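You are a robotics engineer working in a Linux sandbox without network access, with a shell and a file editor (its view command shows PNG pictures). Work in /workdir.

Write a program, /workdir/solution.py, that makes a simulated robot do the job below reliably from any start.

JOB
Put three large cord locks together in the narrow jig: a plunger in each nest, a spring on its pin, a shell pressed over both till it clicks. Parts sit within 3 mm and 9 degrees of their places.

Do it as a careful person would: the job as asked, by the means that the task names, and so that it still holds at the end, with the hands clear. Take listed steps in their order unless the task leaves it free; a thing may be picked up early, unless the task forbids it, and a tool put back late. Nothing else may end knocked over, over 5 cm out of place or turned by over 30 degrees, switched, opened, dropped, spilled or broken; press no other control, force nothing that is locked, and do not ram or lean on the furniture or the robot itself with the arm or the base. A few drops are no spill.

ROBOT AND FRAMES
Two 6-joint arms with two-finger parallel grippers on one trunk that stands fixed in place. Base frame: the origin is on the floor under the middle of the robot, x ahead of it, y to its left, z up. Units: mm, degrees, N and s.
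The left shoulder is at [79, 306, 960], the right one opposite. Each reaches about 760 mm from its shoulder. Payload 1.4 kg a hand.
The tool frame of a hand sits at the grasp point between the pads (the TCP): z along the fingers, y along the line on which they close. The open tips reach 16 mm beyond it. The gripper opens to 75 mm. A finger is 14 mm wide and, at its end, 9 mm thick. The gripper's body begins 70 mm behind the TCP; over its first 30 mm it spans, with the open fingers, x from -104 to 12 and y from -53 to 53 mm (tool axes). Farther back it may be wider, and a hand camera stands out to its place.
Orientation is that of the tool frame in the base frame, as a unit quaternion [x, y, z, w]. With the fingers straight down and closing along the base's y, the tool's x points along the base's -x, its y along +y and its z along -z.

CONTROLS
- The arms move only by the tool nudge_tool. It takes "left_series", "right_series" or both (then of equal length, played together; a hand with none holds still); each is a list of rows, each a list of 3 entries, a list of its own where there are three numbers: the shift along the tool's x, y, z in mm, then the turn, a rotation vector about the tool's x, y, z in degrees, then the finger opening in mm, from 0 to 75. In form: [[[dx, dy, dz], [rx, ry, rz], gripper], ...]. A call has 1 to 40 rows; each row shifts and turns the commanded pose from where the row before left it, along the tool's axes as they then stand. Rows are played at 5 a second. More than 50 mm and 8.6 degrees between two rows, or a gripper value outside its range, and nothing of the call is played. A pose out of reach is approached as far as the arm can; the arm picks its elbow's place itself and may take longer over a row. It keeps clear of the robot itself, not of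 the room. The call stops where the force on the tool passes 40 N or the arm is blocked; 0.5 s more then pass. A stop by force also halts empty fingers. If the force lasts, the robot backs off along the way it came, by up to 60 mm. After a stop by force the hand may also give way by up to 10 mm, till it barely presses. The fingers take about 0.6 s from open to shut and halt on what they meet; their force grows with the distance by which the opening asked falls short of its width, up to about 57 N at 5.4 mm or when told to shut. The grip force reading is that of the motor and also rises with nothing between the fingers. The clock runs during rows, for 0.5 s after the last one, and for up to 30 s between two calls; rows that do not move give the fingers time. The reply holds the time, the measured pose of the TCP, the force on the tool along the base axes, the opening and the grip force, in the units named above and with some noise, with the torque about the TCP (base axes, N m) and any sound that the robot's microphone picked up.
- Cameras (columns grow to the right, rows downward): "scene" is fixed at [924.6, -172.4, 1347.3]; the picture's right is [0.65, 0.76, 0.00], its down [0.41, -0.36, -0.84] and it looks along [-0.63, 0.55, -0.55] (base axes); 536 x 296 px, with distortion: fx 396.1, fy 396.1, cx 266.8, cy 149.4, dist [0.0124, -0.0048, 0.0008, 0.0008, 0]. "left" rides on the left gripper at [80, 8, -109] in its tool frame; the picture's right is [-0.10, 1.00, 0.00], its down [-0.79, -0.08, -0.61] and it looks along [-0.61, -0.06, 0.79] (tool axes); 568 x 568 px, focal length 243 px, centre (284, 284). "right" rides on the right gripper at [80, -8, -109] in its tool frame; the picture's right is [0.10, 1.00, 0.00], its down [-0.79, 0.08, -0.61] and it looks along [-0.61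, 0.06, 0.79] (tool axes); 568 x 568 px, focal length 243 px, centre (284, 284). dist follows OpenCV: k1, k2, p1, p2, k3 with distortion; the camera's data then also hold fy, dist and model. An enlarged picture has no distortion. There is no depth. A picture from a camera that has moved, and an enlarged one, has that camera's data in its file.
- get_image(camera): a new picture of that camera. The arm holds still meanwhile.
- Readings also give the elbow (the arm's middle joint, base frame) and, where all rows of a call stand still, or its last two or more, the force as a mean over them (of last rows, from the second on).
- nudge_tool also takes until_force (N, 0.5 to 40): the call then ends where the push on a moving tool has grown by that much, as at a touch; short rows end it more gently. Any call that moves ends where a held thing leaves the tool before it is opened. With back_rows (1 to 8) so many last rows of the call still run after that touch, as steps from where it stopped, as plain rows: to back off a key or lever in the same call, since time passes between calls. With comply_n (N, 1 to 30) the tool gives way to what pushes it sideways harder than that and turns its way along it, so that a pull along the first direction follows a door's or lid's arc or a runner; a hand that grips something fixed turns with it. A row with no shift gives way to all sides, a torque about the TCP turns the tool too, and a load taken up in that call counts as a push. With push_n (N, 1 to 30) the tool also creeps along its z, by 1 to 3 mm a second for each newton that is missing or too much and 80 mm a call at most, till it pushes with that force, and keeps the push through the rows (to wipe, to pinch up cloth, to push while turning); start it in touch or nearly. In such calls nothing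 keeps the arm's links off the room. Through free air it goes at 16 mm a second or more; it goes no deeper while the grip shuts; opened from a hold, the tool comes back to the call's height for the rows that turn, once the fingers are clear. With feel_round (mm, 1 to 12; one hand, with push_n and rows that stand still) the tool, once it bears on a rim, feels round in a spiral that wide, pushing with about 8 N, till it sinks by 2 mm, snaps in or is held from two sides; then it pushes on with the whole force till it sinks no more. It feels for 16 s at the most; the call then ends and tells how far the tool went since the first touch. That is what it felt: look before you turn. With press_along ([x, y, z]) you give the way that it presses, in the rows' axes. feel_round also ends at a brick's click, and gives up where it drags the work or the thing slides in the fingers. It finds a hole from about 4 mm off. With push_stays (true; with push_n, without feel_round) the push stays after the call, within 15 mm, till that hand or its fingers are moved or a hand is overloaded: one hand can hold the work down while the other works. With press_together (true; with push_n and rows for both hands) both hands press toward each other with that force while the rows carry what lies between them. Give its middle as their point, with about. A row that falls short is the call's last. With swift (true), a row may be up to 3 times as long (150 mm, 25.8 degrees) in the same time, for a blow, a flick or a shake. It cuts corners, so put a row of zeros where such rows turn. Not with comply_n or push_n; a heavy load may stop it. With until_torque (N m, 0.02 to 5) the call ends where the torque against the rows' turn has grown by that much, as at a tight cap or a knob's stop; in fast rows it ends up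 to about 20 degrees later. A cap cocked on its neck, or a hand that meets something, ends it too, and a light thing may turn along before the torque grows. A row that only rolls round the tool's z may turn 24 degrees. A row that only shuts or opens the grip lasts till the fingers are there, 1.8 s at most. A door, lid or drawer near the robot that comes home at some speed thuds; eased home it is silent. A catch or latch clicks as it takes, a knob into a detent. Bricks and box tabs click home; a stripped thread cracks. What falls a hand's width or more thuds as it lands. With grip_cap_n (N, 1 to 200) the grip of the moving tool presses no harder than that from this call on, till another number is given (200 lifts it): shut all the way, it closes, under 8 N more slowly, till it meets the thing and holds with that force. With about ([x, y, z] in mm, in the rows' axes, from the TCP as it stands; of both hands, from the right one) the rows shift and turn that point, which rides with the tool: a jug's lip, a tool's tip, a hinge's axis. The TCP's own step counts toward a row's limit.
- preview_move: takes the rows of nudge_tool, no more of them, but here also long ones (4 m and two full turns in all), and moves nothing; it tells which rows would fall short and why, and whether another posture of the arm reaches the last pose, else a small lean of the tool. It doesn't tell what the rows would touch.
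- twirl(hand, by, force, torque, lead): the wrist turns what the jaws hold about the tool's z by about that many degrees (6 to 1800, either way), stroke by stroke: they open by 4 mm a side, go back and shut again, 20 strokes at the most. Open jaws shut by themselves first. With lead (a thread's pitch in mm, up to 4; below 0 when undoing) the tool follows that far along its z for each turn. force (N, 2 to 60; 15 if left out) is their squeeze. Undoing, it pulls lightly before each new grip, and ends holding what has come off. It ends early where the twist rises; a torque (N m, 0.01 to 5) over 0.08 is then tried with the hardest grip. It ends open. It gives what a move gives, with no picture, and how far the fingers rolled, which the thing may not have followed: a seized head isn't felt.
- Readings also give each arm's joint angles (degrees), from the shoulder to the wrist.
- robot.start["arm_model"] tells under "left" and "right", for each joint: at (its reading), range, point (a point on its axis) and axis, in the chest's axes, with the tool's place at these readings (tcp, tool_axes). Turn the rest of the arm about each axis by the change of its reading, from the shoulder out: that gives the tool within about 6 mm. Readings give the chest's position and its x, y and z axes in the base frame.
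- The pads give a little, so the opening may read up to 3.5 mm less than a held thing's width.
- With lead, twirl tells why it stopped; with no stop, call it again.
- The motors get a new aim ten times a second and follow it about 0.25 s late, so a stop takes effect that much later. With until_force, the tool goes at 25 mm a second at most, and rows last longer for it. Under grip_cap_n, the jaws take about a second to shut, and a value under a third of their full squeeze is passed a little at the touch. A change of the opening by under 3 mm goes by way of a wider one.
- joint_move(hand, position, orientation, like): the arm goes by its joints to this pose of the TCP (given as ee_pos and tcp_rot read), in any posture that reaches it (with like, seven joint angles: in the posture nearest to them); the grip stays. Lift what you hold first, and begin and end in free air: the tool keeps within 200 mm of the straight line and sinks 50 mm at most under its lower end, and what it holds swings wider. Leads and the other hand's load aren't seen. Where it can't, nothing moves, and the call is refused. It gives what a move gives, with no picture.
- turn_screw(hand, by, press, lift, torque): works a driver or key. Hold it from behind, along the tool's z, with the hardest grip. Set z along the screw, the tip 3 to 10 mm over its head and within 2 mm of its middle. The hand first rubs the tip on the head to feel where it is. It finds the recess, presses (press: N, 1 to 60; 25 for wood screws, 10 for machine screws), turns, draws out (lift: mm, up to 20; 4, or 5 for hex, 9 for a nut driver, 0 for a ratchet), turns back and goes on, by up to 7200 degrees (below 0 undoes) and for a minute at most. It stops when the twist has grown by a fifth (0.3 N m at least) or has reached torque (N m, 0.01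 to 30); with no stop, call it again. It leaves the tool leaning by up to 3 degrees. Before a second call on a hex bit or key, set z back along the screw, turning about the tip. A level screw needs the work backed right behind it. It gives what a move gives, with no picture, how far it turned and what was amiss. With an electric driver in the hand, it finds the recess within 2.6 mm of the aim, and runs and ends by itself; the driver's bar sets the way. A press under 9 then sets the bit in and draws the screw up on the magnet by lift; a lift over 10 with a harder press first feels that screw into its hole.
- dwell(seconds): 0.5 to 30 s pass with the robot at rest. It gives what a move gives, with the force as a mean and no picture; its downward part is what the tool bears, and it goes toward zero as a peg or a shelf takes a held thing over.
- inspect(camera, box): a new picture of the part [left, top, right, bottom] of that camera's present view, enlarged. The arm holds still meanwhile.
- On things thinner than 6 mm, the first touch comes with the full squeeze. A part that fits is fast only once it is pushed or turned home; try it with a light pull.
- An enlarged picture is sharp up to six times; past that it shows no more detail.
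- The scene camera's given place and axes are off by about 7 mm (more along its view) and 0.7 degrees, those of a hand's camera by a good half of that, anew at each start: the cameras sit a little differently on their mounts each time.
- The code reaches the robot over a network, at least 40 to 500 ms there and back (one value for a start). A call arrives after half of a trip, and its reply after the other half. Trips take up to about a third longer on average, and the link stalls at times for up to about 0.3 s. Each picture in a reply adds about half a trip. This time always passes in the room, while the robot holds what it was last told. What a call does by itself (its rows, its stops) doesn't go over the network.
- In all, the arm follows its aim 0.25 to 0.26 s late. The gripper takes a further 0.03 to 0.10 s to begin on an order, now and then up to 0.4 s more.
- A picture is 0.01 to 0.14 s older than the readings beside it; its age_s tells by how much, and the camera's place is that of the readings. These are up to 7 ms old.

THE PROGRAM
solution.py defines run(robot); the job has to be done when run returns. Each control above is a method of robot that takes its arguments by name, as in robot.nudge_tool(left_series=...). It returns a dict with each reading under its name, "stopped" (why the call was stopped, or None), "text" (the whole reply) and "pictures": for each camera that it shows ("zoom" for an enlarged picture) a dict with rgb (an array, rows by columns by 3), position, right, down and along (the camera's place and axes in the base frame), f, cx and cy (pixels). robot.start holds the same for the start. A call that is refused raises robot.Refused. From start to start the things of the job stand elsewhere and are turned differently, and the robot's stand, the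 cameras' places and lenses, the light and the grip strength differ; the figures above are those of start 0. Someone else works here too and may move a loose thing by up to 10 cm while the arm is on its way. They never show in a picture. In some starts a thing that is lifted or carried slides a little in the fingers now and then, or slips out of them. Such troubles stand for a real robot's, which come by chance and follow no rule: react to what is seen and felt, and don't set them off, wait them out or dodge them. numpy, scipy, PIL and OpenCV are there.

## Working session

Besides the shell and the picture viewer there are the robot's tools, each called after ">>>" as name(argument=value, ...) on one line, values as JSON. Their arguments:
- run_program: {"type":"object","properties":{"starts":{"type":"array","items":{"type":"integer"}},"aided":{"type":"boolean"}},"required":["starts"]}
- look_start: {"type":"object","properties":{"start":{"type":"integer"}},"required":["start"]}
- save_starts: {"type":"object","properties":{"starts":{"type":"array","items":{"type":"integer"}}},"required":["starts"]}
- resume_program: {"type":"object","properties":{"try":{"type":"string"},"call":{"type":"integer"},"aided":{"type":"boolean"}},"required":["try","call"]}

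Start 0 reads:
time: 0.0
left_ee_pos: [326.8, 399.2, 962.9]
left_tcp_rot: [0.004, 1.0, 0.004, 0.003]
left_ft_force: [-0.9, -0.1, -0.5]
left_ft_torque: [0.02, 0.0, -0.01]
left_width: 75.1
left_grip_force: 0.0
left_joint angles: [-17.4, 11.5, 0.0, 95.8, 72.3, 90.4, -17.9]
left_elbow: [128.1, 323.1, 1218.2]
right_ee_pos: [272.6, 6.1, 963.5]
right_tcp_rot: [-0.004, 1.0, 0.004, -0.001]
right_ft_force: [-0.6, -1.5, -0.6]
right_ft_torque: [-0.01, 0.0, -0.04]
right_width: 74.9
right_grip_force: 0.1
right_joint angles: [49.9, 28.6, 0.0, 72.4, 78.6, 89.6, 49.4]
right_elbow: [154.7, -188.8, 1194.5]
chest position: [-0.0, 0.1, 959.9]
chest axes: [[1.0, -0.0002, 0.0], [0.0002, 1.0, 0.0], [0.0, 0.0, 1.0]]
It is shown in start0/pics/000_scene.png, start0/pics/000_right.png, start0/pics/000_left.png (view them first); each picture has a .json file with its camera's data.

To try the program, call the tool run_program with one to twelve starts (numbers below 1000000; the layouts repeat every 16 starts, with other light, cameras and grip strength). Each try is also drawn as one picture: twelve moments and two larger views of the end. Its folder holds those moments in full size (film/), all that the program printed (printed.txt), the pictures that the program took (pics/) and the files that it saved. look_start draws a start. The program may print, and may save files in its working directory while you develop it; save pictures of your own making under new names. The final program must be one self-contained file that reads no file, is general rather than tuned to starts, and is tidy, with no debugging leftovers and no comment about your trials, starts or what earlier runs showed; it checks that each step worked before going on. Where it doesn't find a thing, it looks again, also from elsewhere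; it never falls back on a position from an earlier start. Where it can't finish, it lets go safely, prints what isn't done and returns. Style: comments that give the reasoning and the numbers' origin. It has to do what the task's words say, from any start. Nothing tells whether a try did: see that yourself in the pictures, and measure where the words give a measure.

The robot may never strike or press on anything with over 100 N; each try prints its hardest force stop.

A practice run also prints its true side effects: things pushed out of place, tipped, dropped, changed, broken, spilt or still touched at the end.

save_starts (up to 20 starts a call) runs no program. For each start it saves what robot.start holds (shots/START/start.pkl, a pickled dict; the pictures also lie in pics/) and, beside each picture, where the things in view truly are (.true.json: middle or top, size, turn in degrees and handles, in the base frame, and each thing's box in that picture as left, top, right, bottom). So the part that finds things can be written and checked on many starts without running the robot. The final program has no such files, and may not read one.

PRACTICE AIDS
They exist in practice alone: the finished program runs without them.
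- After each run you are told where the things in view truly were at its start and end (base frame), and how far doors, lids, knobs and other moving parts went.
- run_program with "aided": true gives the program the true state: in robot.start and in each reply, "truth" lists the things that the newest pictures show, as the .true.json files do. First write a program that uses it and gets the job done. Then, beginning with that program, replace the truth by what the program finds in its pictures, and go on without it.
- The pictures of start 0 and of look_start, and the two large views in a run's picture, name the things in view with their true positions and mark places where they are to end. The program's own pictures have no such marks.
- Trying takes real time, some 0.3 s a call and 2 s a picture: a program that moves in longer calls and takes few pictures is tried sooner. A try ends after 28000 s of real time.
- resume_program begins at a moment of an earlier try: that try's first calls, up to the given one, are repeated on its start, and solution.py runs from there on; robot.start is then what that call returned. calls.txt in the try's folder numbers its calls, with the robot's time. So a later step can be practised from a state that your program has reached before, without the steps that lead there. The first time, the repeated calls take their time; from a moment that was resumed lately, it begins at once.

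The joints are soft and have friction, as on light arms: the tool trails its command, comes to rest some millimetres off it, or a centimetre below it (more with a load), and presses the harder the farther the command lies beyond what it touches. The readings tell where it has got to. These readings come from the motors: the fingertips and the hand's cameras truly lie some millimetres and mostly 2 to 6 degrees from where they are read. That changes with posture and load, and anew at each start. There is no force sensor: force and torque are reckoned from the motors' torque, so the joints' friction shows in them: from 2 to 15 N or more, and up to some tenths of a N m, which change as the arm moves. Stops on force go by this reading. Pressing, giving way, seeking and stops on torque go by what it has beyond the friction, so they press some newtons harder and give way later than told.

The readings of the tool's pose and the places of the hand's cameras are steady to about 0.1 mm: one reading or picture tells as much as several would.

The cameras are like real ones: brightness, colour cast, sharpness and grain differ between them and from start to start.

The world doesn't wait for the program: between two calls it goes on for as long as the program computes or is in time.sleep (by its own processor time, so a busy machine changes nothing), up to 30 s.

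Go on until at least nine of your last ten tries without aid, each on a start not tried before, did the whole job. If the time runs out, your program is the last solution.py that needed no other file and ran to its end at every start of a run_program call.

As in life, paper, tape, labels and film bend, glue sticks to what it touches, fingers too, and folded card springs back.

```bash
cd /workdir; ls -laR . | head -50; for f in start0/pics/*.json; do echo $f; cat $f; echo; done; nproc; python3 -V
```

```text
.:
total 16
drwxr-xr-x  4 agent agent 4096 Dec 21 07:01 .
drwxr-xr-x 22 root  root  4096 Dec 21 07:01 ..
drwxr-xr-x  2 agent agent 4096 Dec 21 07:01 pics
drwxr-xr-x  3 agent agent 4096 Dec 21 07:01 start0

./pics:
total 8
drwxr-xr-x 2 agent agent 4096 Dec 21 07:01 .
drwxr-xr-x 4 agent agent 4096 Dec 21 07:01 ..

./start0:
total 12
drwxr-xr-x 3 agent agent 4096 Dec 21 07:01 .
drwxr-xr-x 4 agent agent 4096 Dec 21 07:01 ..
drwxr-xr-x 2 agent agent 4096 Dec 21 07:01 pics

./start0/pics:
total 1060
drwxr-xr-x 2 agent agent   4096 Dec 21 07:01 .
drwxr-xr-x 3 agent agent   4096 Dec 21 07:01 ..
-rw-r--r-- 1 agent agent    196 Jan  1  1970 000_left.json
-rw-r--r-- 1 agent agent 426764 Jan  1  1970 000_left.png
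-rw-r--r-- 1 agent agent    191 Jan  1  1970 000_right.json
-rw-r--r-- 1 agent agent 390081 Jan  1  1970 000_right.png
-rw-r--r-- 1 agent agent    273 Jan  1  1970 000_scene.json
-rw-r--r-- 1 agent agent 240930 Jan  1  1970 000_scene.png
start0/pics/000_left.json
{"position": [245.8, 406.5, 1072.3], "right": [0.1071, 0.9942, 0.0102], "down": [0.7823, -0.0905, 0.6164], "along": [0.6137, -0.058, -0.7874], "f": 242.7, "cx": 284.0, "cy": 284.0, "age_s": 0.042}
start0/pics/000_right.json
{"position": [192.9, -3.8, 1072.9], "right": [-0.1051, 0.9944, 0.01], "down": [0.7869, 0.0769, 0.6122], "along": [0.608, 0.0721, -0.7906], "f": 242.7, "cx": 284.0, "cy": 284.0, "age_s": 0.03}
start0/pics/000_scene.json
{"position": [924.6, -172.4, 1347.3], "right": [0.6546, 0.756, 0.0], "down": [0.4128, -0.3574, -0.8377], "along": [-0.6333, 0.5483, -0.5461], "f": 396.1, "cx": 266.8, "cy": 149.4, "fy": 396.1, "dist": [0.0124, -0.0048, 0.0008, 0.0008, 0], "model": "radial", "age_s": 0.067}
2
Python 3.13.15
```

View /workdir/start0/pics/000_scene.png

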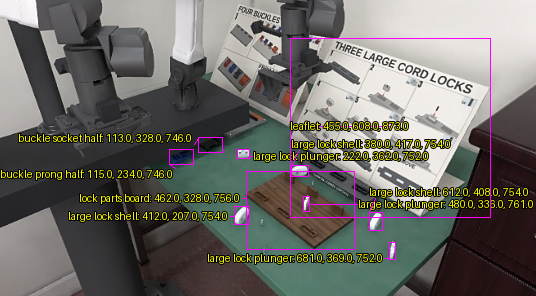

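View /workdir/start0/pics/000_right.png

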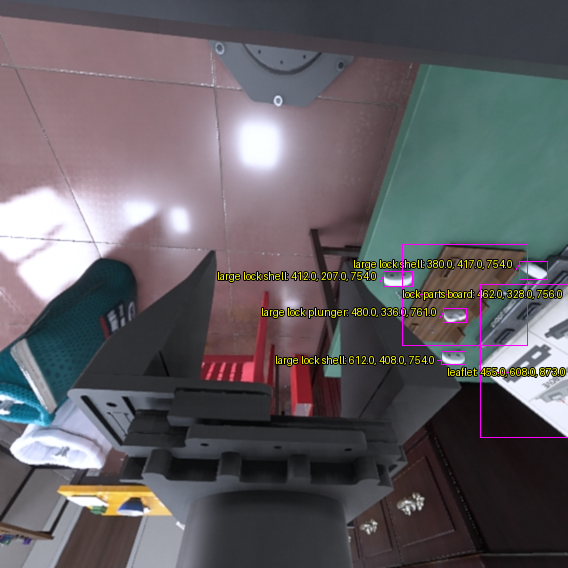

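View /workdir/start0/pics/000_left.png

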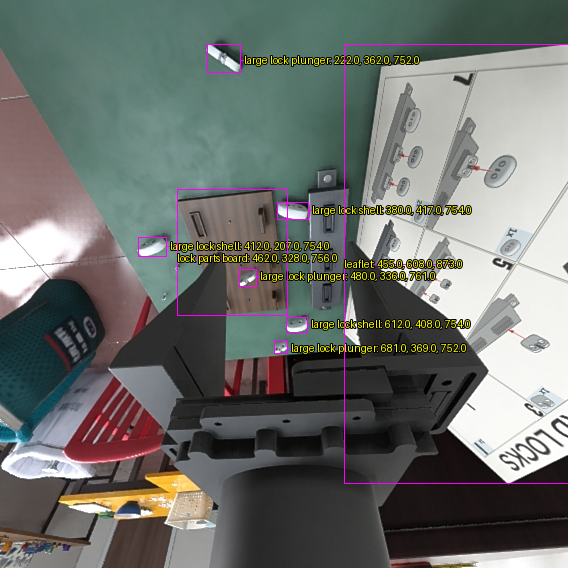

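>>> save_starts(starts=[0,1,2,3,4,5,6,7,8,9,10,11,12,13,14,15])

```text
shots/0: start.pkl, pics/000_scene.true.json, pics/000_right.true.json, pics/000_left.true.json
shots/1: start.pkl, pics/000_scene.true.json, pics/000_right.true.json, pics/000_left.true.json
shots/2: start.pkl, pics/000_scene.true.json, pics/000_right.true.json, pics/000_left.true.json
shots/3: start.pkl, pics/000_scene.true.json, pics/000_right.true.json, pics/000_left.true.json
shots/4: start.pkl, pics/000_scene.true.json, pics/000_right.true.json, pics/000_left.true.json
shots/5: start.pkl, pics/000_scene.true.json, pics/000_right.true.json, pics/000_left.true.json
shots/6: start.pkl, pics/000_scene.true.json, pics/000_right.true.json, pics/000_left.true.json
shots/7: start.pkl, pics/000_scene.true.json, pics/000_right.true.json, pics/000_left.true.json
shots/8: start.pkl, pics/000_scene.true.json, pics/000_right.true.json, pics/000_left.true.json
shots/9: start.pkl, pics/000_scene.true.json, pics/000_right.true.json, pics/000_left.true.json
shots/10: start.pkl, pics/000_scene.true.json, pics/000_right.true.json, pics/000_left.true.json
shots/11: start.pkl, pics/000_scene.true.json, pics/000_right.true.json, pics/000_left.true.json
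shots/12: start.pkl, pics/000_scene.true.json, pics/000_right.true.json, pics/000_left.true.json
shots/13: start.pkl, pics/000_scene.true.json, pics/000_right.true.json, pics/000_left.true.json
shots/14: start.pkl, pics/000_scene.true.json, pics/000_right.true.json, pics/000_left.true.json
shots/15: start.pkl, pics/000_scene.true.json, pics/000_right.true.json, pics/000_left.true.json
```

```bash
cd /workdir; ls -la shots/0 shots/0/pics; cat shots/0/pics/000_scene.true.json; echo; cat shots/0/pics/000_left.true.json; echo; python3 -c "
import pickle
s=pickle.load(open('shots/0/start.pkl','rb'))
for k,v in s.items():
    if k=='pictures':
        for c,p in v.items(): print(c,{a:(b if a!='rgb' else b.shape) for a,b in p.items()})
    else: print(k,v)
"; pip list 2>/dev/null
```

```text
shots/0:
total 2372
drwxr-xr-x  3 agent agent    4096 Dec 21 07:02 .
drwxr-xr-x 18 agent agent    4096 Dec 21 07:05 ..
drwxr-xr-x  2 agent agent    4096 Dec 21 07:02 pics
-rw-r--r--  1 agent agent 2416452 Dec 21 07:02 start.pkl

shots/0/pics:
total 1068
drwxr-xr-x 2 agent agent   4096 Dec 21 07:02 .
drwxr-xr-x 3 agent agent   4096 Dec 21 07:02 ..
-rw-r--r-- 1 agent agent    196 Jan  1  1970 000_left.json
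-rw-r--r-- 1 agent agent 427023 Jan  1  1970 000_left.png
-rw-r--r-- 1 agent agent   1715 Jan  1  1970 000_left.true.json
-rw-r--r-- 1 agent agent    191 Jan  1  1970 000_right.json
-rw-r--r-- 1 agent agent 398847 Jan  1  1970 000_right.png
-rw-r--r-- 1 agent agent   1660 Jan  1  1970 000_right.true.json
-rw-r--r-- 1 agent agent    273 Jan  1  1970 000_scene.json
-rw-r--r-- 1 agent agent 227455 Jan  1  1970 000_scene.png
-rw-r--r-- 1 agent agent   1775 Jan  1  1970 000_scene.true.json
{"time_s": 0.0, "things": [{"name": "large lock plunger", "centre": [222.0, 362.0, 752.0], "size": [31.0, 6.0, 24.0], "yaw": -124.0, "tilt": 0, "foot_top_z": [740.0, 764.0], "box": [237, 149, 249, 158]}, {"name": "large lock plunger", "centre": [480.0, 336.0, 761.0], "size": [31.0, 6.0, 24.0], "yaw": -63.0, "tilt": 0, "foot_top_z": [749.0, 773.0], "box": [303, 196, 309, 211]}, {"name": "large lock plunger", "centre": [681.0, 369.0, 752.0], "size": [31.0, 6.0, 24.0], "yaw": 119.0, "tilt": 0, "foot_top_z": [740.0, 764.0], "box": [389, 242, 395, 259]}, {"name": "large lock shell", "centre": [612.0, 408.0, 754.0], "size": [42.0, 13.0, 28.0], "yaw": -77.0, "tilt": 7, "foot_top_z": [738.0, 770.0], "box": [369, 212, 382, 230]}, {"name": "large lock shell", "centre": [380.0, 417.0, 754.0], "size": [42.0, 13.0, 28.0], "yaw": 70.0, "tilt": 7, "foot_top_z": [738.0, 770.0], "box": [291, 165, 308, 176]}, {"name": "large lock shell", "centre": [412.0, 207.0, 754.0], "size": [42.0, 13.0, 28.0], "yaw": 105.0, "tilt": 7, "foot_top_z": [738.0, 770.0], "box": [234, 206, 249, 224]}, {"name": "lock parts board", "centre": [462.0, 328.0, 756.0], "size": [220.0, 128.0, 32.0], "yaw": 0.0, "tilt": 0, "foot_top_z": [740.0, 771.0], "box": [246, 171, 354, 249]}, {"name": "leaflet", "centre": [455.0, 608.0, 873.0], "size":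 [420.0, 193.0, 265.0], "yaw": -2.0, "tilt": 0, "foot_top_z": [740.0, 1005.0], "box": [290, 38, 490, 217]}, {"name": "buckle socket half", "centre": [113.0, 328.0, 746.0], "size": [47.0, 12.0, 51.0], "yaw": 2.0, "tilt": 90, "foot_top_z": [740.0, 752.0], "box": [198, 137, 222, 152]}, {"name": "buckle prong half", "centre": [115.0, 234.0, 746.0], "size": [39.0, 12.0, 56.0], "yaw": -8.0, "tilt": 90, "foot_top_z": [740.0, 752.0], "box": [169, 149, 193, 164]}]}
{"time_s": 0.0, "things": [{"name": "large lock plunger", "centre": [222.0, 362.0, 752.0], "size": [31.0, 6.0, 24.0], "yaw": -124.0, "tilt": 0, "foot_top_z": [740.0, 764.0], "box": [207, 44, 240, 72]}, {"name": "large lock plunger", "centre": [480.0, 336.0, 761.0], "size": [31.0, 6.0, 24.0], "yaw": -63.0, "tilt": 0, "foot_top_z": [749.0, 773.0], "box": [239, 269, 256, 286]}, {"name": "large lock plunger", "centre": [681.0, 369.0, 752.0], "size": [31.0, 6.0, 24.0], "yaw": 119.0, "tilt": 0, "foot_top_z": [740.0, 764.0], "box": [274, 340, 287, 353]}, {"name": "large lock shell", "centre": [612.0, 408.0, 754.0], "size": [42.0, 13.0, 28.0], "yaw": -77.0, "tilt": 7, "foot_top_z": [738.0, 770.0], "box": [286, 317, 307, 332]}, {"name": "large lock shell", "centre": [380.0, 417.0, 754.0], "size": [42.0, 13.0, 28.0], "yaw": 70.0, "tilt": 7, "foot_top_z": [738.0, 770.0], "box": [277, 202, 308, 219]}, {"name": "large lock shell", "centre": [412.0, 207.0, 754.0], "size": [42.0, 13.0, 28.0], "yaw": 105.0, "tilt": 7, "foot_top_z": [738.0, 770.0], "box": [138, 237, 166, 256]}, {"name": "lock parts board", "centre": [462.0, 328.0, 756.0], "size": [220.0, 128.0, 32.0], "yaw": 0.0, "tilt": 0, "foot_top_z": [740.0, 771.0], "box": [177, 189, 287, 315]}, {"name": "leaflet", "centre": [455.0, 608.0, 873.0], "size": [420.0, 193.0, 265.0], "yaw":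 -2.0, "tilt": 0, "foot_top_z": [740.0, 1005.0], "box": [344, 44, 568, 483]}, {"name": "buckle socket half", "centre": [113.0, 328.0, 746.0], "size": [47.0, 12.0, 51.0], "yaw": 2.0, "tilt": 90, "foot_top_z": [740.0, 752.0]}, {"name": "buckle prong half", "centre": [115.0, 234.0, 746.0], "size": [39.0, 12.0, 56.0], "yaw": -8.0, "tilt": 90, "foot_top_z": [740.0, 752.0]}]}
stopped None
text time: 0.0
left_ee_pos: [326.8, 399.2, 962.9]
left_tcp_rot: [0.004, 1.0, 0.004, 0.003]
left_ft_force: [-0.9, -0.1, -0.5]
left_ft_torque: [0.02, 0.0, -0.01]
left_width: 75.1
left_grip_force: 0.0
left_joint angles: [-17.4, 11.5, 0.0, 95.8, 72.3, 90.4, -17.9]
left_elbow: [128.1, 323.1, 1218.2]
right_ee_pos: [272.6, 6.1, 963.5]
right_tcp_rot: [-0.004, 1.0, 0.004, -0.001]
right_ft_force: [-0.6, -1.5, -0.6]
right_ft_torque: [-0.01, 0.0, -0.04]
right_width: 74.9
right_grip_force: 0.1
right_joint angles: [49.9, 28.6, 0.0, 72.4, 78.6, 89.6, 49.4]
right_elbow: [154.7, -188.8, 1194.5]
chest position: [-0.0, 0.1, 959.9]
chest axes: [[1.0, -0.0002, 0.0], [0.0002, 1.0, 0.0], [0.0, 0.0, 1.0]]
time 0.0
left_ee_pos [326.8, 399.2, 962.9]
left_tcp_rot [0.004, 1.0, 0.004, 0.003]
left_ft_force [-0.9, -0.1, -0.5]
left_ft_torque [0.02, 0.0, -0.01]
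left_width 75.1
left_grip_force 0.0
left_joint angles [-17.4, 11.5, 0.0, 95.8, 72.3, 90.4, -17.9]
left_elbow [128.1, 323.1, 1218.2]
right_ee_pos [272.6, 6.1, 963.5]
right_tcp_rot [-0.004, 1.0, 0.004, -0.001]
right_ft_force [-0.6, -1.5, -0.6]
right_ft_torque [-0.01, 0.0, -0.04]
right_width 74.9
right_grip_force 0.1
right_joint angles [49.9, 28.6, 0.0, 72.4, 78.6, 89.6, 49.4]
right_elbow [154.7, -188.8, 1194.5]
chest position [-0.0, 0.1, 959.9]
chest axes [[1.0, -0.0002, 0.0], [0.0002, 1.0, 0.0], [0.0, 0.0, 1.0]]
scene {'position': array([ 924.6, -172.4, 1347.3]), 'right': array([0.6546, 0.756 , 0.    ]), 'down': array([ 0.4128, -0.3574, -0.8377]), 'along': array([-0.6333,  0.5483, -0.5461]), 'f': 396.1, 'cx': 266.8, 'cy': 149.4, 'fy': 396.1, 'dist': array([ 0.0124, -0.0048,  0.0008,  0.0008,  0.    ]), 'model': 'radial', 'age_s': 0.067, 'rgb': (296, 536, 3)}
right {'position': array([ 192.9,   -3.8, 1072.9]), 'right': array([-0.1051,  0.9944,  0.01  ]), 'down': array([0.7869, 0.0769, 0.6122]), 'along': array([ 0.608 ,  0.0721, -0.7906]), 'f': 242.7, 'cx': 284.0, 'cy': 284.0, 'age_s': 0.03, 'rgb': (568, 568, 3)}
left {'position': array([ 245.8,  406.5, 1072.3]), 'right': array([0.1071, 0.9942, 0.0102]), 'down': array([ 0.7823, -0.0905,  0.6164]), 'along': array([ 0.6137, -0.058 , -0.7874]), 'f': 242.7, 'cx': 284.0, 'cy': 284.0, 'age_s': 0.042, 'rgb': (568, 568, 3)}
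arm_model {'left': {'at': [-17.45, 11.48, 0.0, 95.8, 72.27, 90.39, -17.94], 'range': [[-148.0, 173.0], [-88.0, 118.0], [0.0, 0.0], [2.0, 175.0], [-88.0, 88.0], [2.0, 178.0], [-118.0, 118.0]], 'point': [[60.0, 300.0, -40.9], [79.1, 306.0, 0.0], [79.1, 306.0, 0.0], [129.2, 321.7, 258.7], [369.4, 397.2, 243.2], [407.6, 409.3, 169.5], [370.1, 397.7, 133.9]], 'axis': [[0.0, 0.0, -1.0], [-0.2998, 0.954, 0.0], [0.0, 0.0, 0.0], [-0.2998, 0.954, 0.0], [-0.2998, 0.954, 0.0], [0.954, 0.2998, 0.0077], [-0.0054, -0.0087, 0.9999]], 'slides': [False, False, False, False, False, False, False], 'tcp': [326.8, 399.2, 2.7], 'tool_axes': [[-1.0, 0.0086, -0.0053], [0.0085, 0.9999, 0.0088], [0.0054, 0.0087, -0.9999]]}, 'right': {'at': [49.88, 28.59, 0.0, 72.45, 78.62, 89.59, 49.37], 'range': [[-148.0, 173.0], [-88.0, 118.0], [0.0, 0.0], [2.0, 175.0], [-88.0, 88.0], [2.0, 178.0], [-118.0, 118.0]], 'point': [[60.0, -300.0, -40.9], [72.9, -284.7, 0.0], [72.9, -284.7, 0.0], [154.3, -188.1, 231.8], [316.7, 4.6, 243.8], [342.4, 35.1, 170.0], [316.9, 5.2, 134.5]], 'axis': [[0.0, 0.0, 1.0], [-0.7647, 0.6444, 0.0], [0.0, 0.0, 0.0], [-0.7647, 0.6444, 0.0], [-0.7647, 0.6444, 0.0], [-0.6444, -0.7646, -0.006], [-0.0016, 0.0091, -1.0]], 'slides': [False, False, False, False, False, False, False], 'tcp': [272.7, 6.0, 3.5], 'tool_axes': [[-1.0, -0.0089, 0.0015], [-0.0088, 0.9999, 0.0091], [-0.0016, 0.0091, -1.0]]}}
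```

```bash
cd /workdir; python3 -c "
import json,pickle,glob
for s in range(16):
    print('==',s)
    st=pickle.load(open(f'shots/{s}/start.pkl','rb'))
    print(st['left_ee_pos'],st['right_ee_pos'],st['chest position'],st['chest axes'][0], st['pictures']['scene']['position'], st['pictures']['scene']['along'],st['pictures']['scene']['f'])
    seen=set()
    for c in ['scene','left','right']:
        for t in json.load(open(f'shots/{s}/pics/000_{c}.true.json'))['things']:
            k=(t['name'],tuple(t['centre']))
            if k in seen: continue
            seen.add(k)
            print('  ',c,t['name'],t['centre'],t['size'],t['yaw'],t['tilt'],t['foot_top_z'],[k for k in t if k not in ('name','centre','size','yaw','tilt','foot_top_z','box')])
"
python3 -c "
from PIL import Image
W=Image.new('RGB',(536*4,296*4))
for s in range(16):
    W.paste(Image.open(f'shots/{s}/pics/000_scene.png'),((s%4)*536,(s//4)*296))
W.save('pics/all_scene.png')
"
```

```text
== 0
[326.8, 399.2, 962.9] [272.6, 6.1, 963.5] [-0.0, 0.1, 959.9] [1.0, -0.0002, 0.0] [ 924.6 -172.4 1347.3] [-0.6333  0.5483 -0.5461] 396.1
   scene large lock plunger [222.0, 362.0, 752.0] [31.0, 6.0, 24.0] -124.0 0 [740.0, 764.0] []
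   scene large lock plunger [480.0, 336.0, 761.0] [31.0, 6.0, 24.0] -63.0 0 [749.0, 773.0] []
   scene large lock plunger [681.0, 369.0, 752.0] [31.0, 6.0, 24.0] 119.0 0 [740.0, 764.0] []
   scene large lock shell [612.0, 408.0, 754.0] [42.0, 13.0, 28.0] -77.0 7 [738.0, 770.0] []
   scene large lock shell [380.0, 417.0, 754.0] [42.0, 13.0, 28.0] 70.0 7 [738.0, 770.0] []
   scene large lock shell [412.0, 207.0, 754.0] [42.0, 13.0, 28.0] 105.0 7 [738.0, 770.0] []
   scene lock parts board [462.0, 328.0, 756.0] [220.0, 128.0, 32.0] 0.0 0 [740.0, 771.0] []
   scene leaflet [455.0, 608.0, 873.0] [420.0, 193.0, 265.0] -2.0 0 [740.0, 1005.0] []
   scene buckle socket half [113.0, 328.0, 746.0] [47.0, 12.0, 51.0] 2.0 90 [740.0, 752.0] []
   scene buckle prong half [115.0, 234.0, 746.0] [39.0, 12.0, 56.0] -8.0 90 [740.0, 752.0] []
== 1
[301.1, 148.9, 986.5] [315.3, -115.4, 963.0] [0.2, 0.0, 960.0] [1.0, 0.0002, 0.0] [ 583.8 -565.3 1464.3] [-0.2079  0.7099 -0.6729] 396.1
   scene large lock plunger [492.0, -93.0, 752.0] [31.0, 6.0, 24.0] -177.0 0 [740.0, 764.0] []
   scene large lock plunger [439.0, -82.0, 752.0] [31.0, 6.0, 24.0] -28.0 0 [740.0, 764.0] []
   scene large lock plunger [609.0, 57.0, 752.0] [31.0, 6.0, 24.0] 172.0 0 [740.0, 764.0] []
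   scene large lock spring [418.0, 117.0, 757.0] [5.0, 5.0, 17.0] 120.0 0 [749.0, 766.0] []
   scene large lock shell [391.0, -56.0, 754.0] [42.0, 13.0, 28.0] 95.0 7 [738.0, 770.0] []
   scene large lock shell [516.0, 138.0, 754.0] [42.0, 13.0, 28.0] 145.0 7 [738.0, 770.0] []
   scene large lock shell [489.0, 38.0, 763.0] [42.0, 13.0, 28.0] 27.0 7 [747.0, 779.0] []
   scene buckle prong half [176.0, 226.0, 746.0] [39.0, 12.0, 56.0] -53.0 90 [740.0, 752.0] []
   scene buckle socket half [241.0, 294.0, 746.0] [47.0, 12.0, 51.0] -43.0 90 [740.0, 752.0] []
   scene lock parts board [488.0, 47.0, 756.0] [220.0, 128.0, 32.0] -45.0 0 [740.0, 771.0] []
   scene buckle socket half [176.0, 359.0, 746.0] [34.0, 12.0, 44.0] -37.0 90 [740.0, 752.0] []
== 2
[285.4, 173.2, 1020.8] [309.8, -125.0, 962.9] [-0.1, 0.1, 959.8] [1.0, 0.0002, 0.0] [ 540.9 -690.3 1333.2] [-0.1425  0.8418 -0.5206] 396.1
   scene large lock plunger [605.0, 43.0, 752.0] [31.0, 6.0, 24.0] 38.0 0 [740.0, 764.0] []
   scene large lock plunger [372.0, 219.0, 752.0] [31.0, 6.0, 24.0] -141.0 0 [740.0, 764.0] []
   scene large lock plunger [494.0, -156.0, 752.0] [31.0, 6.0, 24.0] -51.0 0 [740.0, 764.0] []
   scene large lock spring [309.0, 153.0, 748.0] [5.0, 5.0, 17.0] -46.0 0 [740.0, 757.0] []
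   scene large lock shell [418.0, 1.0, 755.0] [42.0, 13.0, 28.0] -135.0 13 [737.0, 773.0] []
   scene large lock shell [565.0, -23.0, 754.0] [42.0, 13.0, 28.0] 102.0 7 [738.0, 770.0] []
   scene large lock shell [341.0, -5.0, 754.0] [42.0, 13.0, 28.0] -60.0 7 [738.0, 770.0] []
   scene buckle prong half [140.0, 261.0, 746.0] [39.0, 12.0, 56.0] -53.0 90 [740.0, 752.0] []
   scene buckle socket half [206.0, 329.0, 746.0] [47.0, 12.0, 51.0] -43.0 90 [740.0, 752.0] []
   scene lock parts board [453.0, 82.0, 756.0] [220.0, 128.0, 32.0] -45.0 0 [740.0, 771.0] []
   scene buckle socket half [141.0, 394.0, 746.0] [34.0, 12.0, 44.0] -37.0 90 [740.0, 752.0] []
== 3
[272.6, 32.8, 962.7] [317.3, -235.4, 1011.4] [-0.0, -0.0, 960.1] [1.0, 0.0, 0.0] [ 789.  -697.5 1341.7] [-0.4217  0.7163 -0.556 ] 396.1
   scene large lock plunger [356.0, -90.0, 755.0] [31.0, 6.0, 24.0] -134.0 90 [740.0, 771.0] []
   scene large lock spring [338.0, 93.0, 748.0] [5.0, 5.0, 17.0] -122.0 0 [740.0, 757.0] []
   scene large lock plunger [586.0, -228.0, 752.0] [31.0, 6.0, 24.0] 72.0 0 [740.0, 764.0] []
   scene large lock plunger [604.0, -92.0, 752.0] [31.0, 6.0, 24.0] -106.0 0 [740.0, 764.0] []
   scene large lock shell [458.0, -203.0, 754.0] [42.0, 13.0, 28.0] -88.0 7 [738.0, 770.0] []
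   scene large lock shell [317.0, -56.0, 754.0] [42.0, 13.0, 28.0] -159.0 7 [738.0, 770.0] []
   scene large lock shell [430.0, -27.0, 763.0] [42.0, 13.0, 28.0] -18.0 7 [747.0, 779.0] []
   scene buckle prong half [140.0, 120.0, 746.0] [39.0, 12.0, 56.0] -53.0 90 [740.0, 752.0] []
   scene buckle socket half [206.0, 187.0, 746.0] [47.0, 12.0, 51.0] -43.0 90 [740.0, 752.0] []
   scene lock parts board [453.0, -59.0, 756.0] [220.0, 128.0, 32.0] -45.0 0 [740.0, 771.0] []
   scene buckle socket half [141.0, 253.0, 746.0] [34.0, 12.0, 44.0] -37.0 90 [740.0, 752.0] []
   scene leaflet [647.0, 163.0, 873.0] [420.0, 193.0, 265.0] -26.0 0 [740.0, 1005.0] []
== 4
[303.7, 144.3, 1022.1] [303.5, -139.5, 1012.0] [0.0, 0.1, 960.0] [1.0, 0.0002, 0.0] [ 606.8 -536.2 1524.3] [-0.1854  0.5915 -0.7847] 396.1
   scene large lock plunger [407.0, -82.0, 752.0] [31.0, 6.0, 24.0] -172.0 0 [740.0, 764.0] []
   scene large lock plunger [662.0, -135.0, 752.0] [31.0, 6.0, 24.0] -60.0 0 [740.0, 764.0] []
   scene large lock plunger [543.0, 65.0, 752.0] [31.0, 6.0, 24.0] 114.0 0 [740.0, 764.0] []
   scene large lock spring [332.0, 98.0, 748.0] [5.0, 5.0, 17.0] -107.0 0 [740.0, 757.0] []
   scene large lock shell [367.0, 1.0, 754.0] [42.0, 13.0, 28.0] -157.0 7 [738.0, 770.0] []
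   scene large lock shell [518.0, -198.0, 754.0] [42.0, 13.0, 28.0] 140.0 7 [738.0, 770.0] []
   scene large lock shell [512.0, 105.0, 754.0] [42.0, 13.0, 28.0] 170.0 7 [738.0, 770.0] []
   scene buckle socket half [276.0, 188.0, 746.0] [47.0, 12.0, 51.0] -43.0 90 [740.0, 752.0] []
   scene buckle prong half [211.0, 120.0, 746.0] [39.0, 12.0, 56.0] -53.0 90 [740.0, 752.0] []
   scene buckle socket half [211.0, 253.0, 746.0] [34.0, 12.0, 44.0] -37.0 90 [740.0, 752.0] []
   scene buckle prong half [146.0, 185.0, 746.0] [54.0, 12.0, 63.0] -51.0 90 [740.0, 752.0] []
   scene lock parts board [523.0, -59.0, 756.0] [220.0, 128.0, 32.0] -45.0 0 [740.0, 771.0] []
   scene buckle socket half [146.0, 318.0, 746.0] [54.0, 12.0, 54.0] -40.0 90 [740.0, 752.0] []
   scene leaflet [413.0, 519.0, 873.0] [420.0, 193.0, 265.0] -45.0 0 [740.0, 1005.0] []
== 5
[312.2, 124.1, 962.7] [351.5, -180.8, 962.8] [0.1, -0.1, 959.8] [1.0, 0.0, 0.0] [ 703.2 -607.6 1468.5] [-0.2349  0.6769 -0.6976] 396.1
   scene large lock plunger [422.0, 15.0, 752.0] [31.0, 6.0, 24.0] -127.0 0 [740.0, 764.0] []
   scene large lock plunger [437.0, -49.0, 752.0] [31.0, 6.0, 24.0] -170.0 0 [740.0, 764.0] []
   scene large lock plunger [564.0, 52.0, 761.0] [31.0, 6.0, 24.0] -53.0 0 [749.0, 773.0] []
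   scene large lock shell [515.0, -166.0, 754.0] [42.0, 13.0, 28.0] -119.0 7 [738.0, 770.0] []
   scene large lock shell [557.0, -192.0, 754.0] [42.0, 13.0, 28.0] 111.0 7 [738.0, 770.0] []
   scene large lock shell [414.0, 72.0, 754.0] [42.0, 13.0, 28.0] -75.0 7 [738.0, 770.0] []
   scene buckle prong half [247.0, 155.0, 746.0] [39.0, 12.0, 56.0] -53.0 90 [740.0, 752.0] []
   scene buckle socket half [312.0, 223.0, 746.0] [47.0, 12.0, 51.0] -43.0 90 [740.0, 752.0] []
   scene buckle prong half [181.0, 220.0, 746.0] [54.0, 12.0, 63.0] -51.0 90 [740.0, 752.0] []
   scene buckle socket half [247.0, 288.0, 746.0] [34.0, 12.0, 44.0] -37.0 90 [740.0, 752.0] []
   scene buckle socket half [182.0, 353.0, 746.0] [54.0, 12.0, 54.0] -40.0 90 [740.0, 752.0] []
   scene lock parts board [587.0, -15.0, 756.0] [220.0, 128.0, 32.0] -41.0 0 [740.0, 771.0] []
== 6
[275.5, 435.4, 1011.5] [281.1, -180.2, 1013.3] [-0.1, 0.1, 960.1] [1.0, 0.0, 0.0] [ 747.5 -566.8 1506. ] [-0.3524  0.5613 -0.7488] 396.1
   scene large lock plunger [645.0, -197.0, 752.0] [31.0, 6.0, 24.0] 176.0 0 [740.0, 764.0] []
   scene large lock plunger [421.0, -99.0, 761.0] [31.0, 6.0, 24.0] 19.0 0 [749.0, 773.0] []
   scene large lock plunger [429.0, 101.0, 752.0] [31.0, 6.0, 24.0] -120.0 0 [740.0, 764.0] []
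   scene large lock shell [511.0, -143.0, 763.0] [42.0, 13.0, 28.0] -151.0 7 [747.0, 779.0] []
   scene large lock shell [488.0, 16.0, 746.0] [42.0, 13.0, 28.0] -45.0 90 [740.0, 753.0] []
   scene large lock shell [546.0, -28.0, 754.0] [42.0, 13.0, 28.0] 73.0 7 [738.0, 770.0] []
   scene leaflet [377.0, 483.0, 873.0] [420.0, 193.0, 265.0] -45.0 0 [740.0, 1005.0] []
   scene buckle socket half [111.0, 282.0, 746.0] [54.0, 12.0, 54.0] -40.0 90 [740.0, 752.0] []
   scene lock parts board [488.0, -95.0, 756.0] [220.0, 128.0, 32.0] -45.0 0 [740.0, 771.0] []
   scene buckle socket half [176.0, 217.0, 746.0] [34.0, 12.0, 44.0] -37.0 90 [740.0, 752.0] []
   scene buckle socket half [241.0, 152.0, 746.0] [47.0, 12.0, 51.0] -43.0 90 [740.0, 752.0] []
   scene buckle prong half [176.0, 85.0, 746.0] [39.0, 12.0, 56.0] -53.0 90 [740.0, 752.0] []
   scene buckle prong half [111.0, 150.0, 746.0] [54.0, 12.0, 63.0] -51.0 90 [740.0, 752.0] []
== 7
[324.8, 86.0, 962.7] [348.1, -186.3, 962.8] [-0.0, 0.2, 960.1] [1.0, -0.0004, 0.0] [ 268.6  454.1 1514.2] [ 0.2028 -0.6015 -0.7727] 379.4
   scene large lock plunger [533.0, -211.0, 752.0] [31.0, 6.0, 24.0] -62.0 0 [740.0, 764.0] []
   scene large lock plunger [405.0, 162.0, 752.0] [31.0, 6.0, 24.0] 71.0 0 [740.0, 764.0] []
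   scene large lock plunger [335.0, -146.0, 743.0] [31.0, 6.0, 24.0] 84.0 90 [740.0, 746.0] []
   scene large lock spring [469.0, -268.0, 748.0] [5.0, 5.0, 17.0] -171.0 0 [740.0, 757.0] []
   scene large lock shell [413.0, 107.0, 754.0] [42.0, 13.0, 28.0] 132.0 7 [738.0, 770.0] []
   scene large lock shell [518.0, -104.0, 754.0] [42.0, 13.0, 28.0] 0.0 1 [740.0, 768.0] []
   scene large lock shell [342.0, -210.0, 754.0] [42.0, 13.0, 28.0] -133.0 7 [738.0, 770.0] []
   scene lock parts board [428.0, -62.0, 756.0] [220.0, 128.0, 32.0] -90.0 0 [740.0, 771.0] []
   scene buckle prong half [334.0, 285.0, 746.0] [39.0, 12.0, 56.0] -98.0 90 [740.0, 752.0] []
   scene buckle socket half [428.0, 287.0, 746.0] [47.0, 12.0, 51.0] -88.0 90 [740.0, 752.0] []
   scene buckle prong half [334.0, 377.0, 746.0] [54.0, 12.0, 63.0] -96.0 90 [740.0, 752.0] []
   scene buckle socket half [428.0, 379.0, 746.0] [34.0, 12.0, 44.0] -82.0 90 [740.0, 752.0] []
   scene leaflet [751.0, -56.0, 873.0] [420.0, 193.0, 265.0] -93.0 0 [740.0, 1005.0] []Traceback (most recent call last):
  File "<string>", line 13, in <module>
    print('  ',c,t['name'],t['centre'],t['size'],t['yaw'],t['tilt'],t['foot_top_z'],[k for k in t if k not in ('name','centre','size','yaw','tilt','foot_top_z','box')])
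                                       ~^^^^^^^^
KeyError: 'size'
```

View /workdir/pics/all_scene.png

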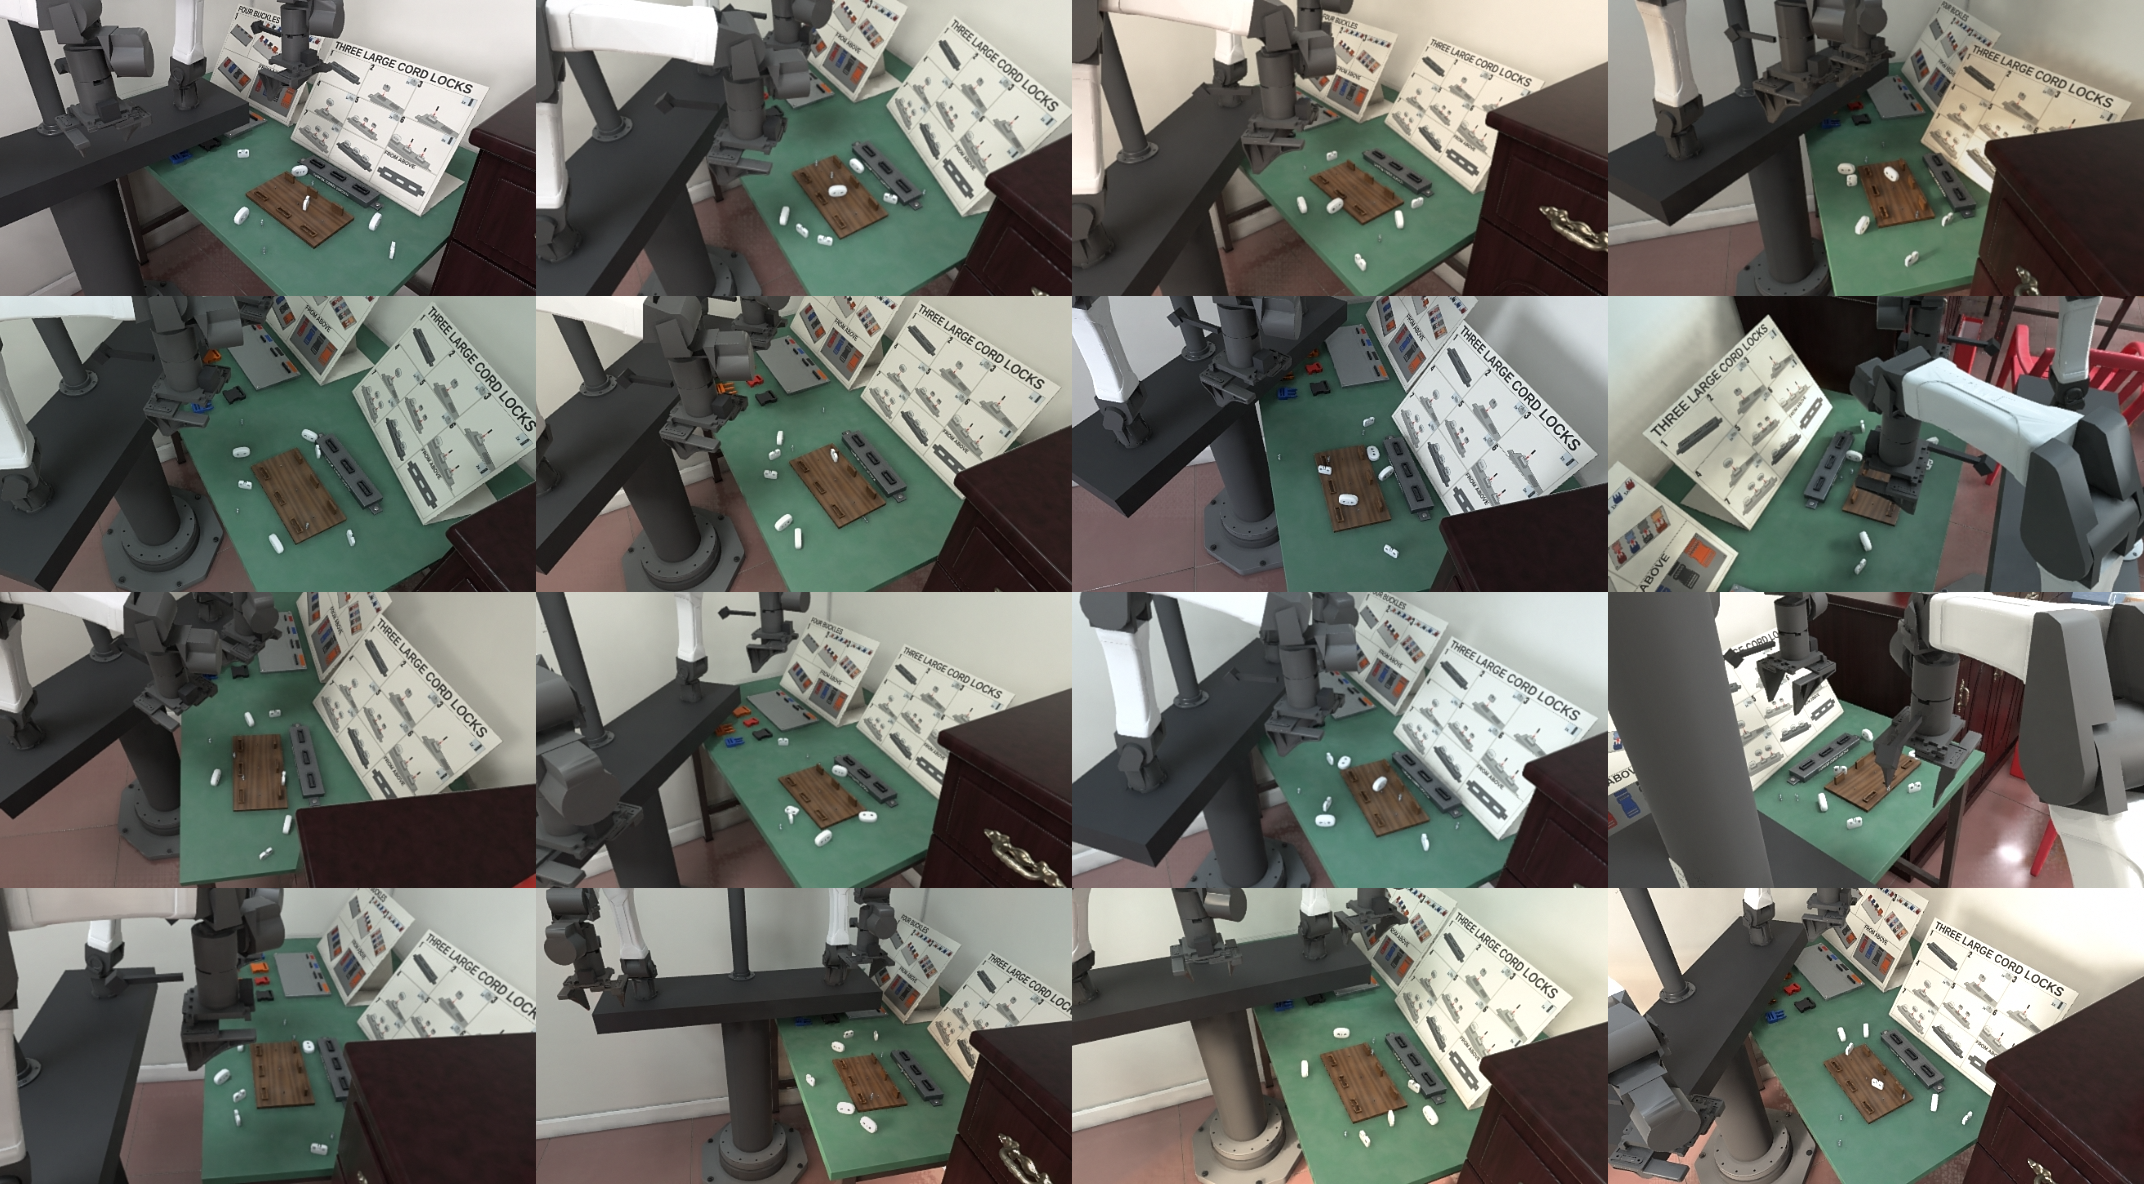

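```bash
cd /workdir; python3 -c "
import json,pickle,glob
for s in range(7,16):
    print('==',s)
    st=pickle.load(open(f'shots/{s}/start.pkl','rb'))
    print(st['left_ee_pos'],st['right_ee_pos'], st['pictures']['scene']['position'], st['pictures']['scene']['f'])
    seen=set()
    for c in ['scene','left','right']:
        for t in json.load(open(f'shots/{s}/pics/000_{c}.true.json'))['things']:
            if 'size' not in t: print(t); continue
            if 'buckle' in t['name']: continue
            k=(t['name'],tuple(t['centre']))
            if k in seen: continue
            seen.add(k)
            print('  ',t['name'][-8:],t['centre'],t['yaw'],t['tilt'],t['foot_top_z'],[k for k in t if k not in ('name','centre','size','yaw','tilt','foot_top_z','box')])
"
```

```text
== 7
[324.8, 86.0, 962.7] [348.1, -186.3, 962.8] [ 268.6  454.1 1514.2] 379.4
    plunger [533.0, -211.0, 752.0] -62.0 0 [740.0, 764.0] []
    plunger [405.0, 162.0, 752.0] 71.0 0 [740.0, 764.0] []
    plunger [335.0, -146.0, 743.0] 84.0 90 [740.0, 746.0] []
   k spring [469.0, -268.0, 748.0] -171.0 0 [740.0, 757.0] []
   ck shell [413.0, 107.0, 754.0] 132.0 7 [738.0, 770.0] []
   ck shell [518.0, -104.0, 754.0] 0.0 1 [740.0, 768.0] []
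   ck shell [342.0, -210.0, 754.0] -133.0 7 [738.0, 770.0] []
   ts board [428.0, -62.0, 756.0] -90.0 0 [740.0, 771.0] []
   leaflet [751.0, -56.0, 873.0] -93.0 0 [740.0, 1005.0] []
{'name': 'first sideboard drawer', 'centre': [622.0, -535.0, 914.0], 'handles': [[447.0, -535.0, 940.0]], 'moves': 'slides', 'axis': [-1.0, 0.0, 0.0], 'now': 0.0, 'shut_open': [0.0, 300.0], 'box': [287, 12, 304, 55]}
{'name': 'first sideboard drawer', 'centre': [622.0, -535.0, 914.0], 'handles': [[447.0, -535.0, 940.0]], 'moves': 'slides', 'axis': [-1.0, 0.0, 0.0], 'now': 0.0, 'shut_open': [0.0, 300.0]}
{'name': 'first sideboard drawer', 'centre': [622.0, -535.0, 914.0], 'handles': [[447.0, -535.0, 940.0]], 'moves': 'slides', 'axis': [-1.0, 0.0, 0.0], 'now': 0.0, 'shut_open': [0.0, 300.0], 'box': [0, 293, 118, 474]}
== 8
[310.7, 122.8, 963.1] [321.1, -94.1, 962.9] [ 801.4 -406.1 1552.8] 387.3
    plunger [542.0, 24.0, 761.0] -58.0 0 [749.0, 773.0] []
   k spring [316.0, 4.0, 748.0] -157.0 0 [740.0, 757.0] []
    plunger [621.0, -148.0, 752.0] -105.0 0 [740.0, 764.0] []
    plunger [395.0, 184.0, 752.0] 48.0 0 [740.0, 764.0] []
   ck shell [354.0, 122.0, 754.0] 153.0 7 [738.0, 770.0] []
   ck shell [618.0, -66.0, 754.0] -66.0 7 [738.0, 770.0] []
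   ck shell [409.0, -73.0, 754.0] 113.0 7 [738.0, 770.0] []
   ts board [473.0, 12.0, 756.0] -49.0 0 [740.0, 771.0] []
   leaflet [679.0, 263.0, 873.0] -31.0 0 [740.0, 1005.0] []
== 9
[314.5, 242.1, 1018.2] [283.8, -420.5, 959.8] [ 697.6 -702.4 1370.3] 396.1
    plunger [479.0, -27.0, 752.0] 116.0 0 [740.0, 764.0] []
    plunger [358.0, 292.0, 752.0] -168.0 0 [740.0, 764.0] []
    plunger [473.0, 2.0, 743.0] 164.0 90 [740.0, 746.0] []
   ck shell [569.0, -76.0, 754.0] -126.0 7 [738.0, 770.0] []
   ck shell [652.0, 27.0, 746.0] 11.0 90 [740.0, 753.0] []
   ck shell [555.0, 182.0, 754.0] 175.0 7 [738.0, 770.0] []
   ts board [523.0, 82.0, 756.0] -45.0 0 [740.0, 771.0] []
== 10
[269.0, 47.3, 963.2] [337.0, -206.5, 962.4] [ 616.4 -745.  1397.2] 396.1
    plunger [342.0, 2.0, 752.0] -46.0 0 [740.0, 764.0] []
    plunger [389.0, -151.0, 752.0] 85.0 0 [740.0, 764.0] []
    plunger [614.0, -189.0, 752.0] -67.0 0 [740.0, 764.0] []
   k spring [310.0, -129.0, 748.0] 170.0 0 [740.0, 757.0] []
   ck shell [402.0, -201.0, 754.0] -167.0 7 [738.0, 770.0] []
   ck shell [380.0, 5.0, 746.0] 86.0 90 [740.0, 753.0] []
   ck shell [488.0, -61.0, 763.0] 67.0 7 [747.0, 779.0] []
   ts board [497.0, -75.0, 756.0] -51.0 0 [740.0, 771.0] []
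   leaflet [685.0, 90.0, 873.0] -47.0 0 [740.0, 1005.0] []
== 11
[338.3, 396.2, 962.6] [271.7, 37.7, 963.2] [-116.4 -169.  1337.8] 396.1
    plunger [320.0, 206.0, 752.0] -35.0 0 [740.0, 764.0] []
   k spring [284.0, 390.0, 748.0] 79.0 0 [740.0, 757.0] []
    plunger [426.0, 336.0, 761.0] -54.0 0 [749.0, 773.0] []
   k spring [306.0, 361.0, 748.0] 144.0 0 [740.0, 757.0] []
    plunger [488.0, 168.0, 752.0] 149.0 0 [740.0, 764.0] []
   ck shell [607.0, 235.0, 746.0] 138.0 90 [740.0, 753.0] []
   ck shell [597.0, 388.0, 754.0] 69.0 7 [738.0, 770.0] []
   ck shell [325.0, 299.0, 754.0] 55.0 7 [738.0, 770.0] []
   leaflet [446.0, 591.0, 873.0] 11.0 0 [740.0, 1005.0] []
   ts board [478.0, 273.0, 756.0] -1.0 0 [740.0, 771.0] []
   leaflet [-25.0, 609.0, 873.0] 0.0 0 [740.0, 1005.0] []
== 12
[347.4, 187.4, 962.7] [309.9, -123.8, 1000.5] [ 367.  -612.6 1389.4] 396.1
    plunger [371.0, -52.0, 752.0] -81.0 0 [740.0, 764.0] []
    plunger [379.0, 11.0, 752.0] 36.0 0 [740.0, 764.0] []
    plunger [524.0, -145.0, 752.0] 161.0 0 [740.0, 764.0] []
   ck shell [391.0, 192.0, 754.0] -98.0 7 [738.0, 770.0] []
   ck shell [565.0, 174.0, 746.0] 91.0 90 [740.0, 753.0] []
   ck shell [342.0, 73.0, 754.0] 42.0 7 [738.0, 770.0] []
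   ts board [478.0, 88.0, 756.0] -90.0 0 [740.0, 771.0] []
== 13
[252.5, 306.4, 962.2] [314.3, -347.4, 960.4] [1228.2  -82.1 1376.5] 396.1
    plunger [256.0, 384.0, 752.0] -11.0 0 [740.0, 764.0] []
    plunger [439.0, 129.0, 752.0] 21.0 0 [740.0, 764.0] []
    plunger [232.0, 302.0, 752.0] -76.0 0 [740.0, 764.0] []
   ck shell [300.0, 247.0, 754.0] 35.0 7 [738.0, 770.0] []
   ck shell [565.0, 184.0, 754.0] -123.0 7 [738.0, 770.0] []
   ck shell [629.0, 218.0, 754.0] 30.0 7 [738.0, 770.0] []
   ts board [462.0, 278.0, 756.0] 0.0 0 [740.0, 771.0] []
   leaflet [451.0, 646.0, 873.0] -6.0 0 [740.0, 1005.0] []
   leaflet [-25.0, 609.0, 873.0] 0.0 0 [740.0, 1005.0] []
== 14
[287.4, 345.0, 1011.0] [272.5, 3.0, 983.6] [1038.3   16.  1413.9] 396.1
    plunger [531.0, 379.0, 752.0] 22.0 0 [740.0, 764.0] []
    plunger [597.0, 289.0, 755.0] -9.0 90 [740.0, 771.0] []
    plunger [621.0, 220.0, 752.0] -171.0 0 [740.0, 764.0] []
   k spring [349.0, 361.0, 748.0] 170.0 0 [740.0, 757.0] []
   ck shell [617.0, 370.0, 754.0] 4.0 7 [738.0, 770.0] []
   ck shell [393.0, 163.0, 754.0] -17.0 7 [738.0, 770.0] []
   ck shell [301.0, 292.0, 754.0] 75.0 7 [738.0, 770.0] []
   leaflet [423.0, 571.0, 873.0] -5.0 0 [740.0, 1005.0] []
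   ts board [462.0, 278.0, 756.0] 0.0 0 [740.0, 771.0] []
   leaflet [-25.0, 609.0, 873.0] 0.0 0 [740.0, 1005.0] []
== 15
[302.5, 140.1, 1011.0] [251.7, -471.6, 961.6] [ 635.  -724.1 1510.9] 396.1
    plunger [424.0, -13.0, 761.0] 76.0 0 [749.0, 773.0] []
    plunger [737.0, -159.0, 752.0] -121.0 0 [740.0, 764.0] []
    plunger [520.0, -114.0, 761.0] -20.0 0 [749.0, 773.0] []
   ck shell [386.0, 43.0, 754.0] 122.0 7 [738.0, 770.0] []
   ck shell [660.0, -134.0, 754.0] -89.0 7 [738.0, 770.0] []
   ck shell [448.0, 73.0, 754.0] -74.0 7 [738.0, 770.0] []
   leaflet [377.0, 484.0, 873.0] -45.0 0 [740.0, 1005.0] []
   ts board [488.0, -95.0, 756.0] -45.0 0 [740.0, 771.0] []
```

```bash
cd /workdir; cat > solution.py <<'E'
import numpy as np
def run(robot):
    print({k:v for k,v in robot.start.items() if k not in('pictures','text','arm_model')})
    print([m for m in dir(robot) if not m.startswith('_')])
    r=robot.inspect(camera='scene',box=[290,38,490,217]); print(r['text'])
    for c,p in r['pictures'].items(): print(c,{a:(b if a!='rgb' else b.shape) for a,b in p.items()})
    for box in ([300,50,390,120],[350,70,420,130],[400,80,480,150],[290,95,350,150],[330,105,390,160],[380,120,450,180],[290,150,390,215],[240,170,360,250]):
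        r=robot.inspect(camera='scene',box=box)
    for box in ([170,180,290,320],[290,160,360,320],[190,20,260,90],[120,220,200,310],[345,60,520,260]):
        r=robot.inspect(camera='left',box=box)
        for c,p in r['pictures'].items(): print(c,{a:(b if a!='rgb' else b.shape) for a,b in p.items()})
        print(r['time'])
E
```

```text
(no output)
```

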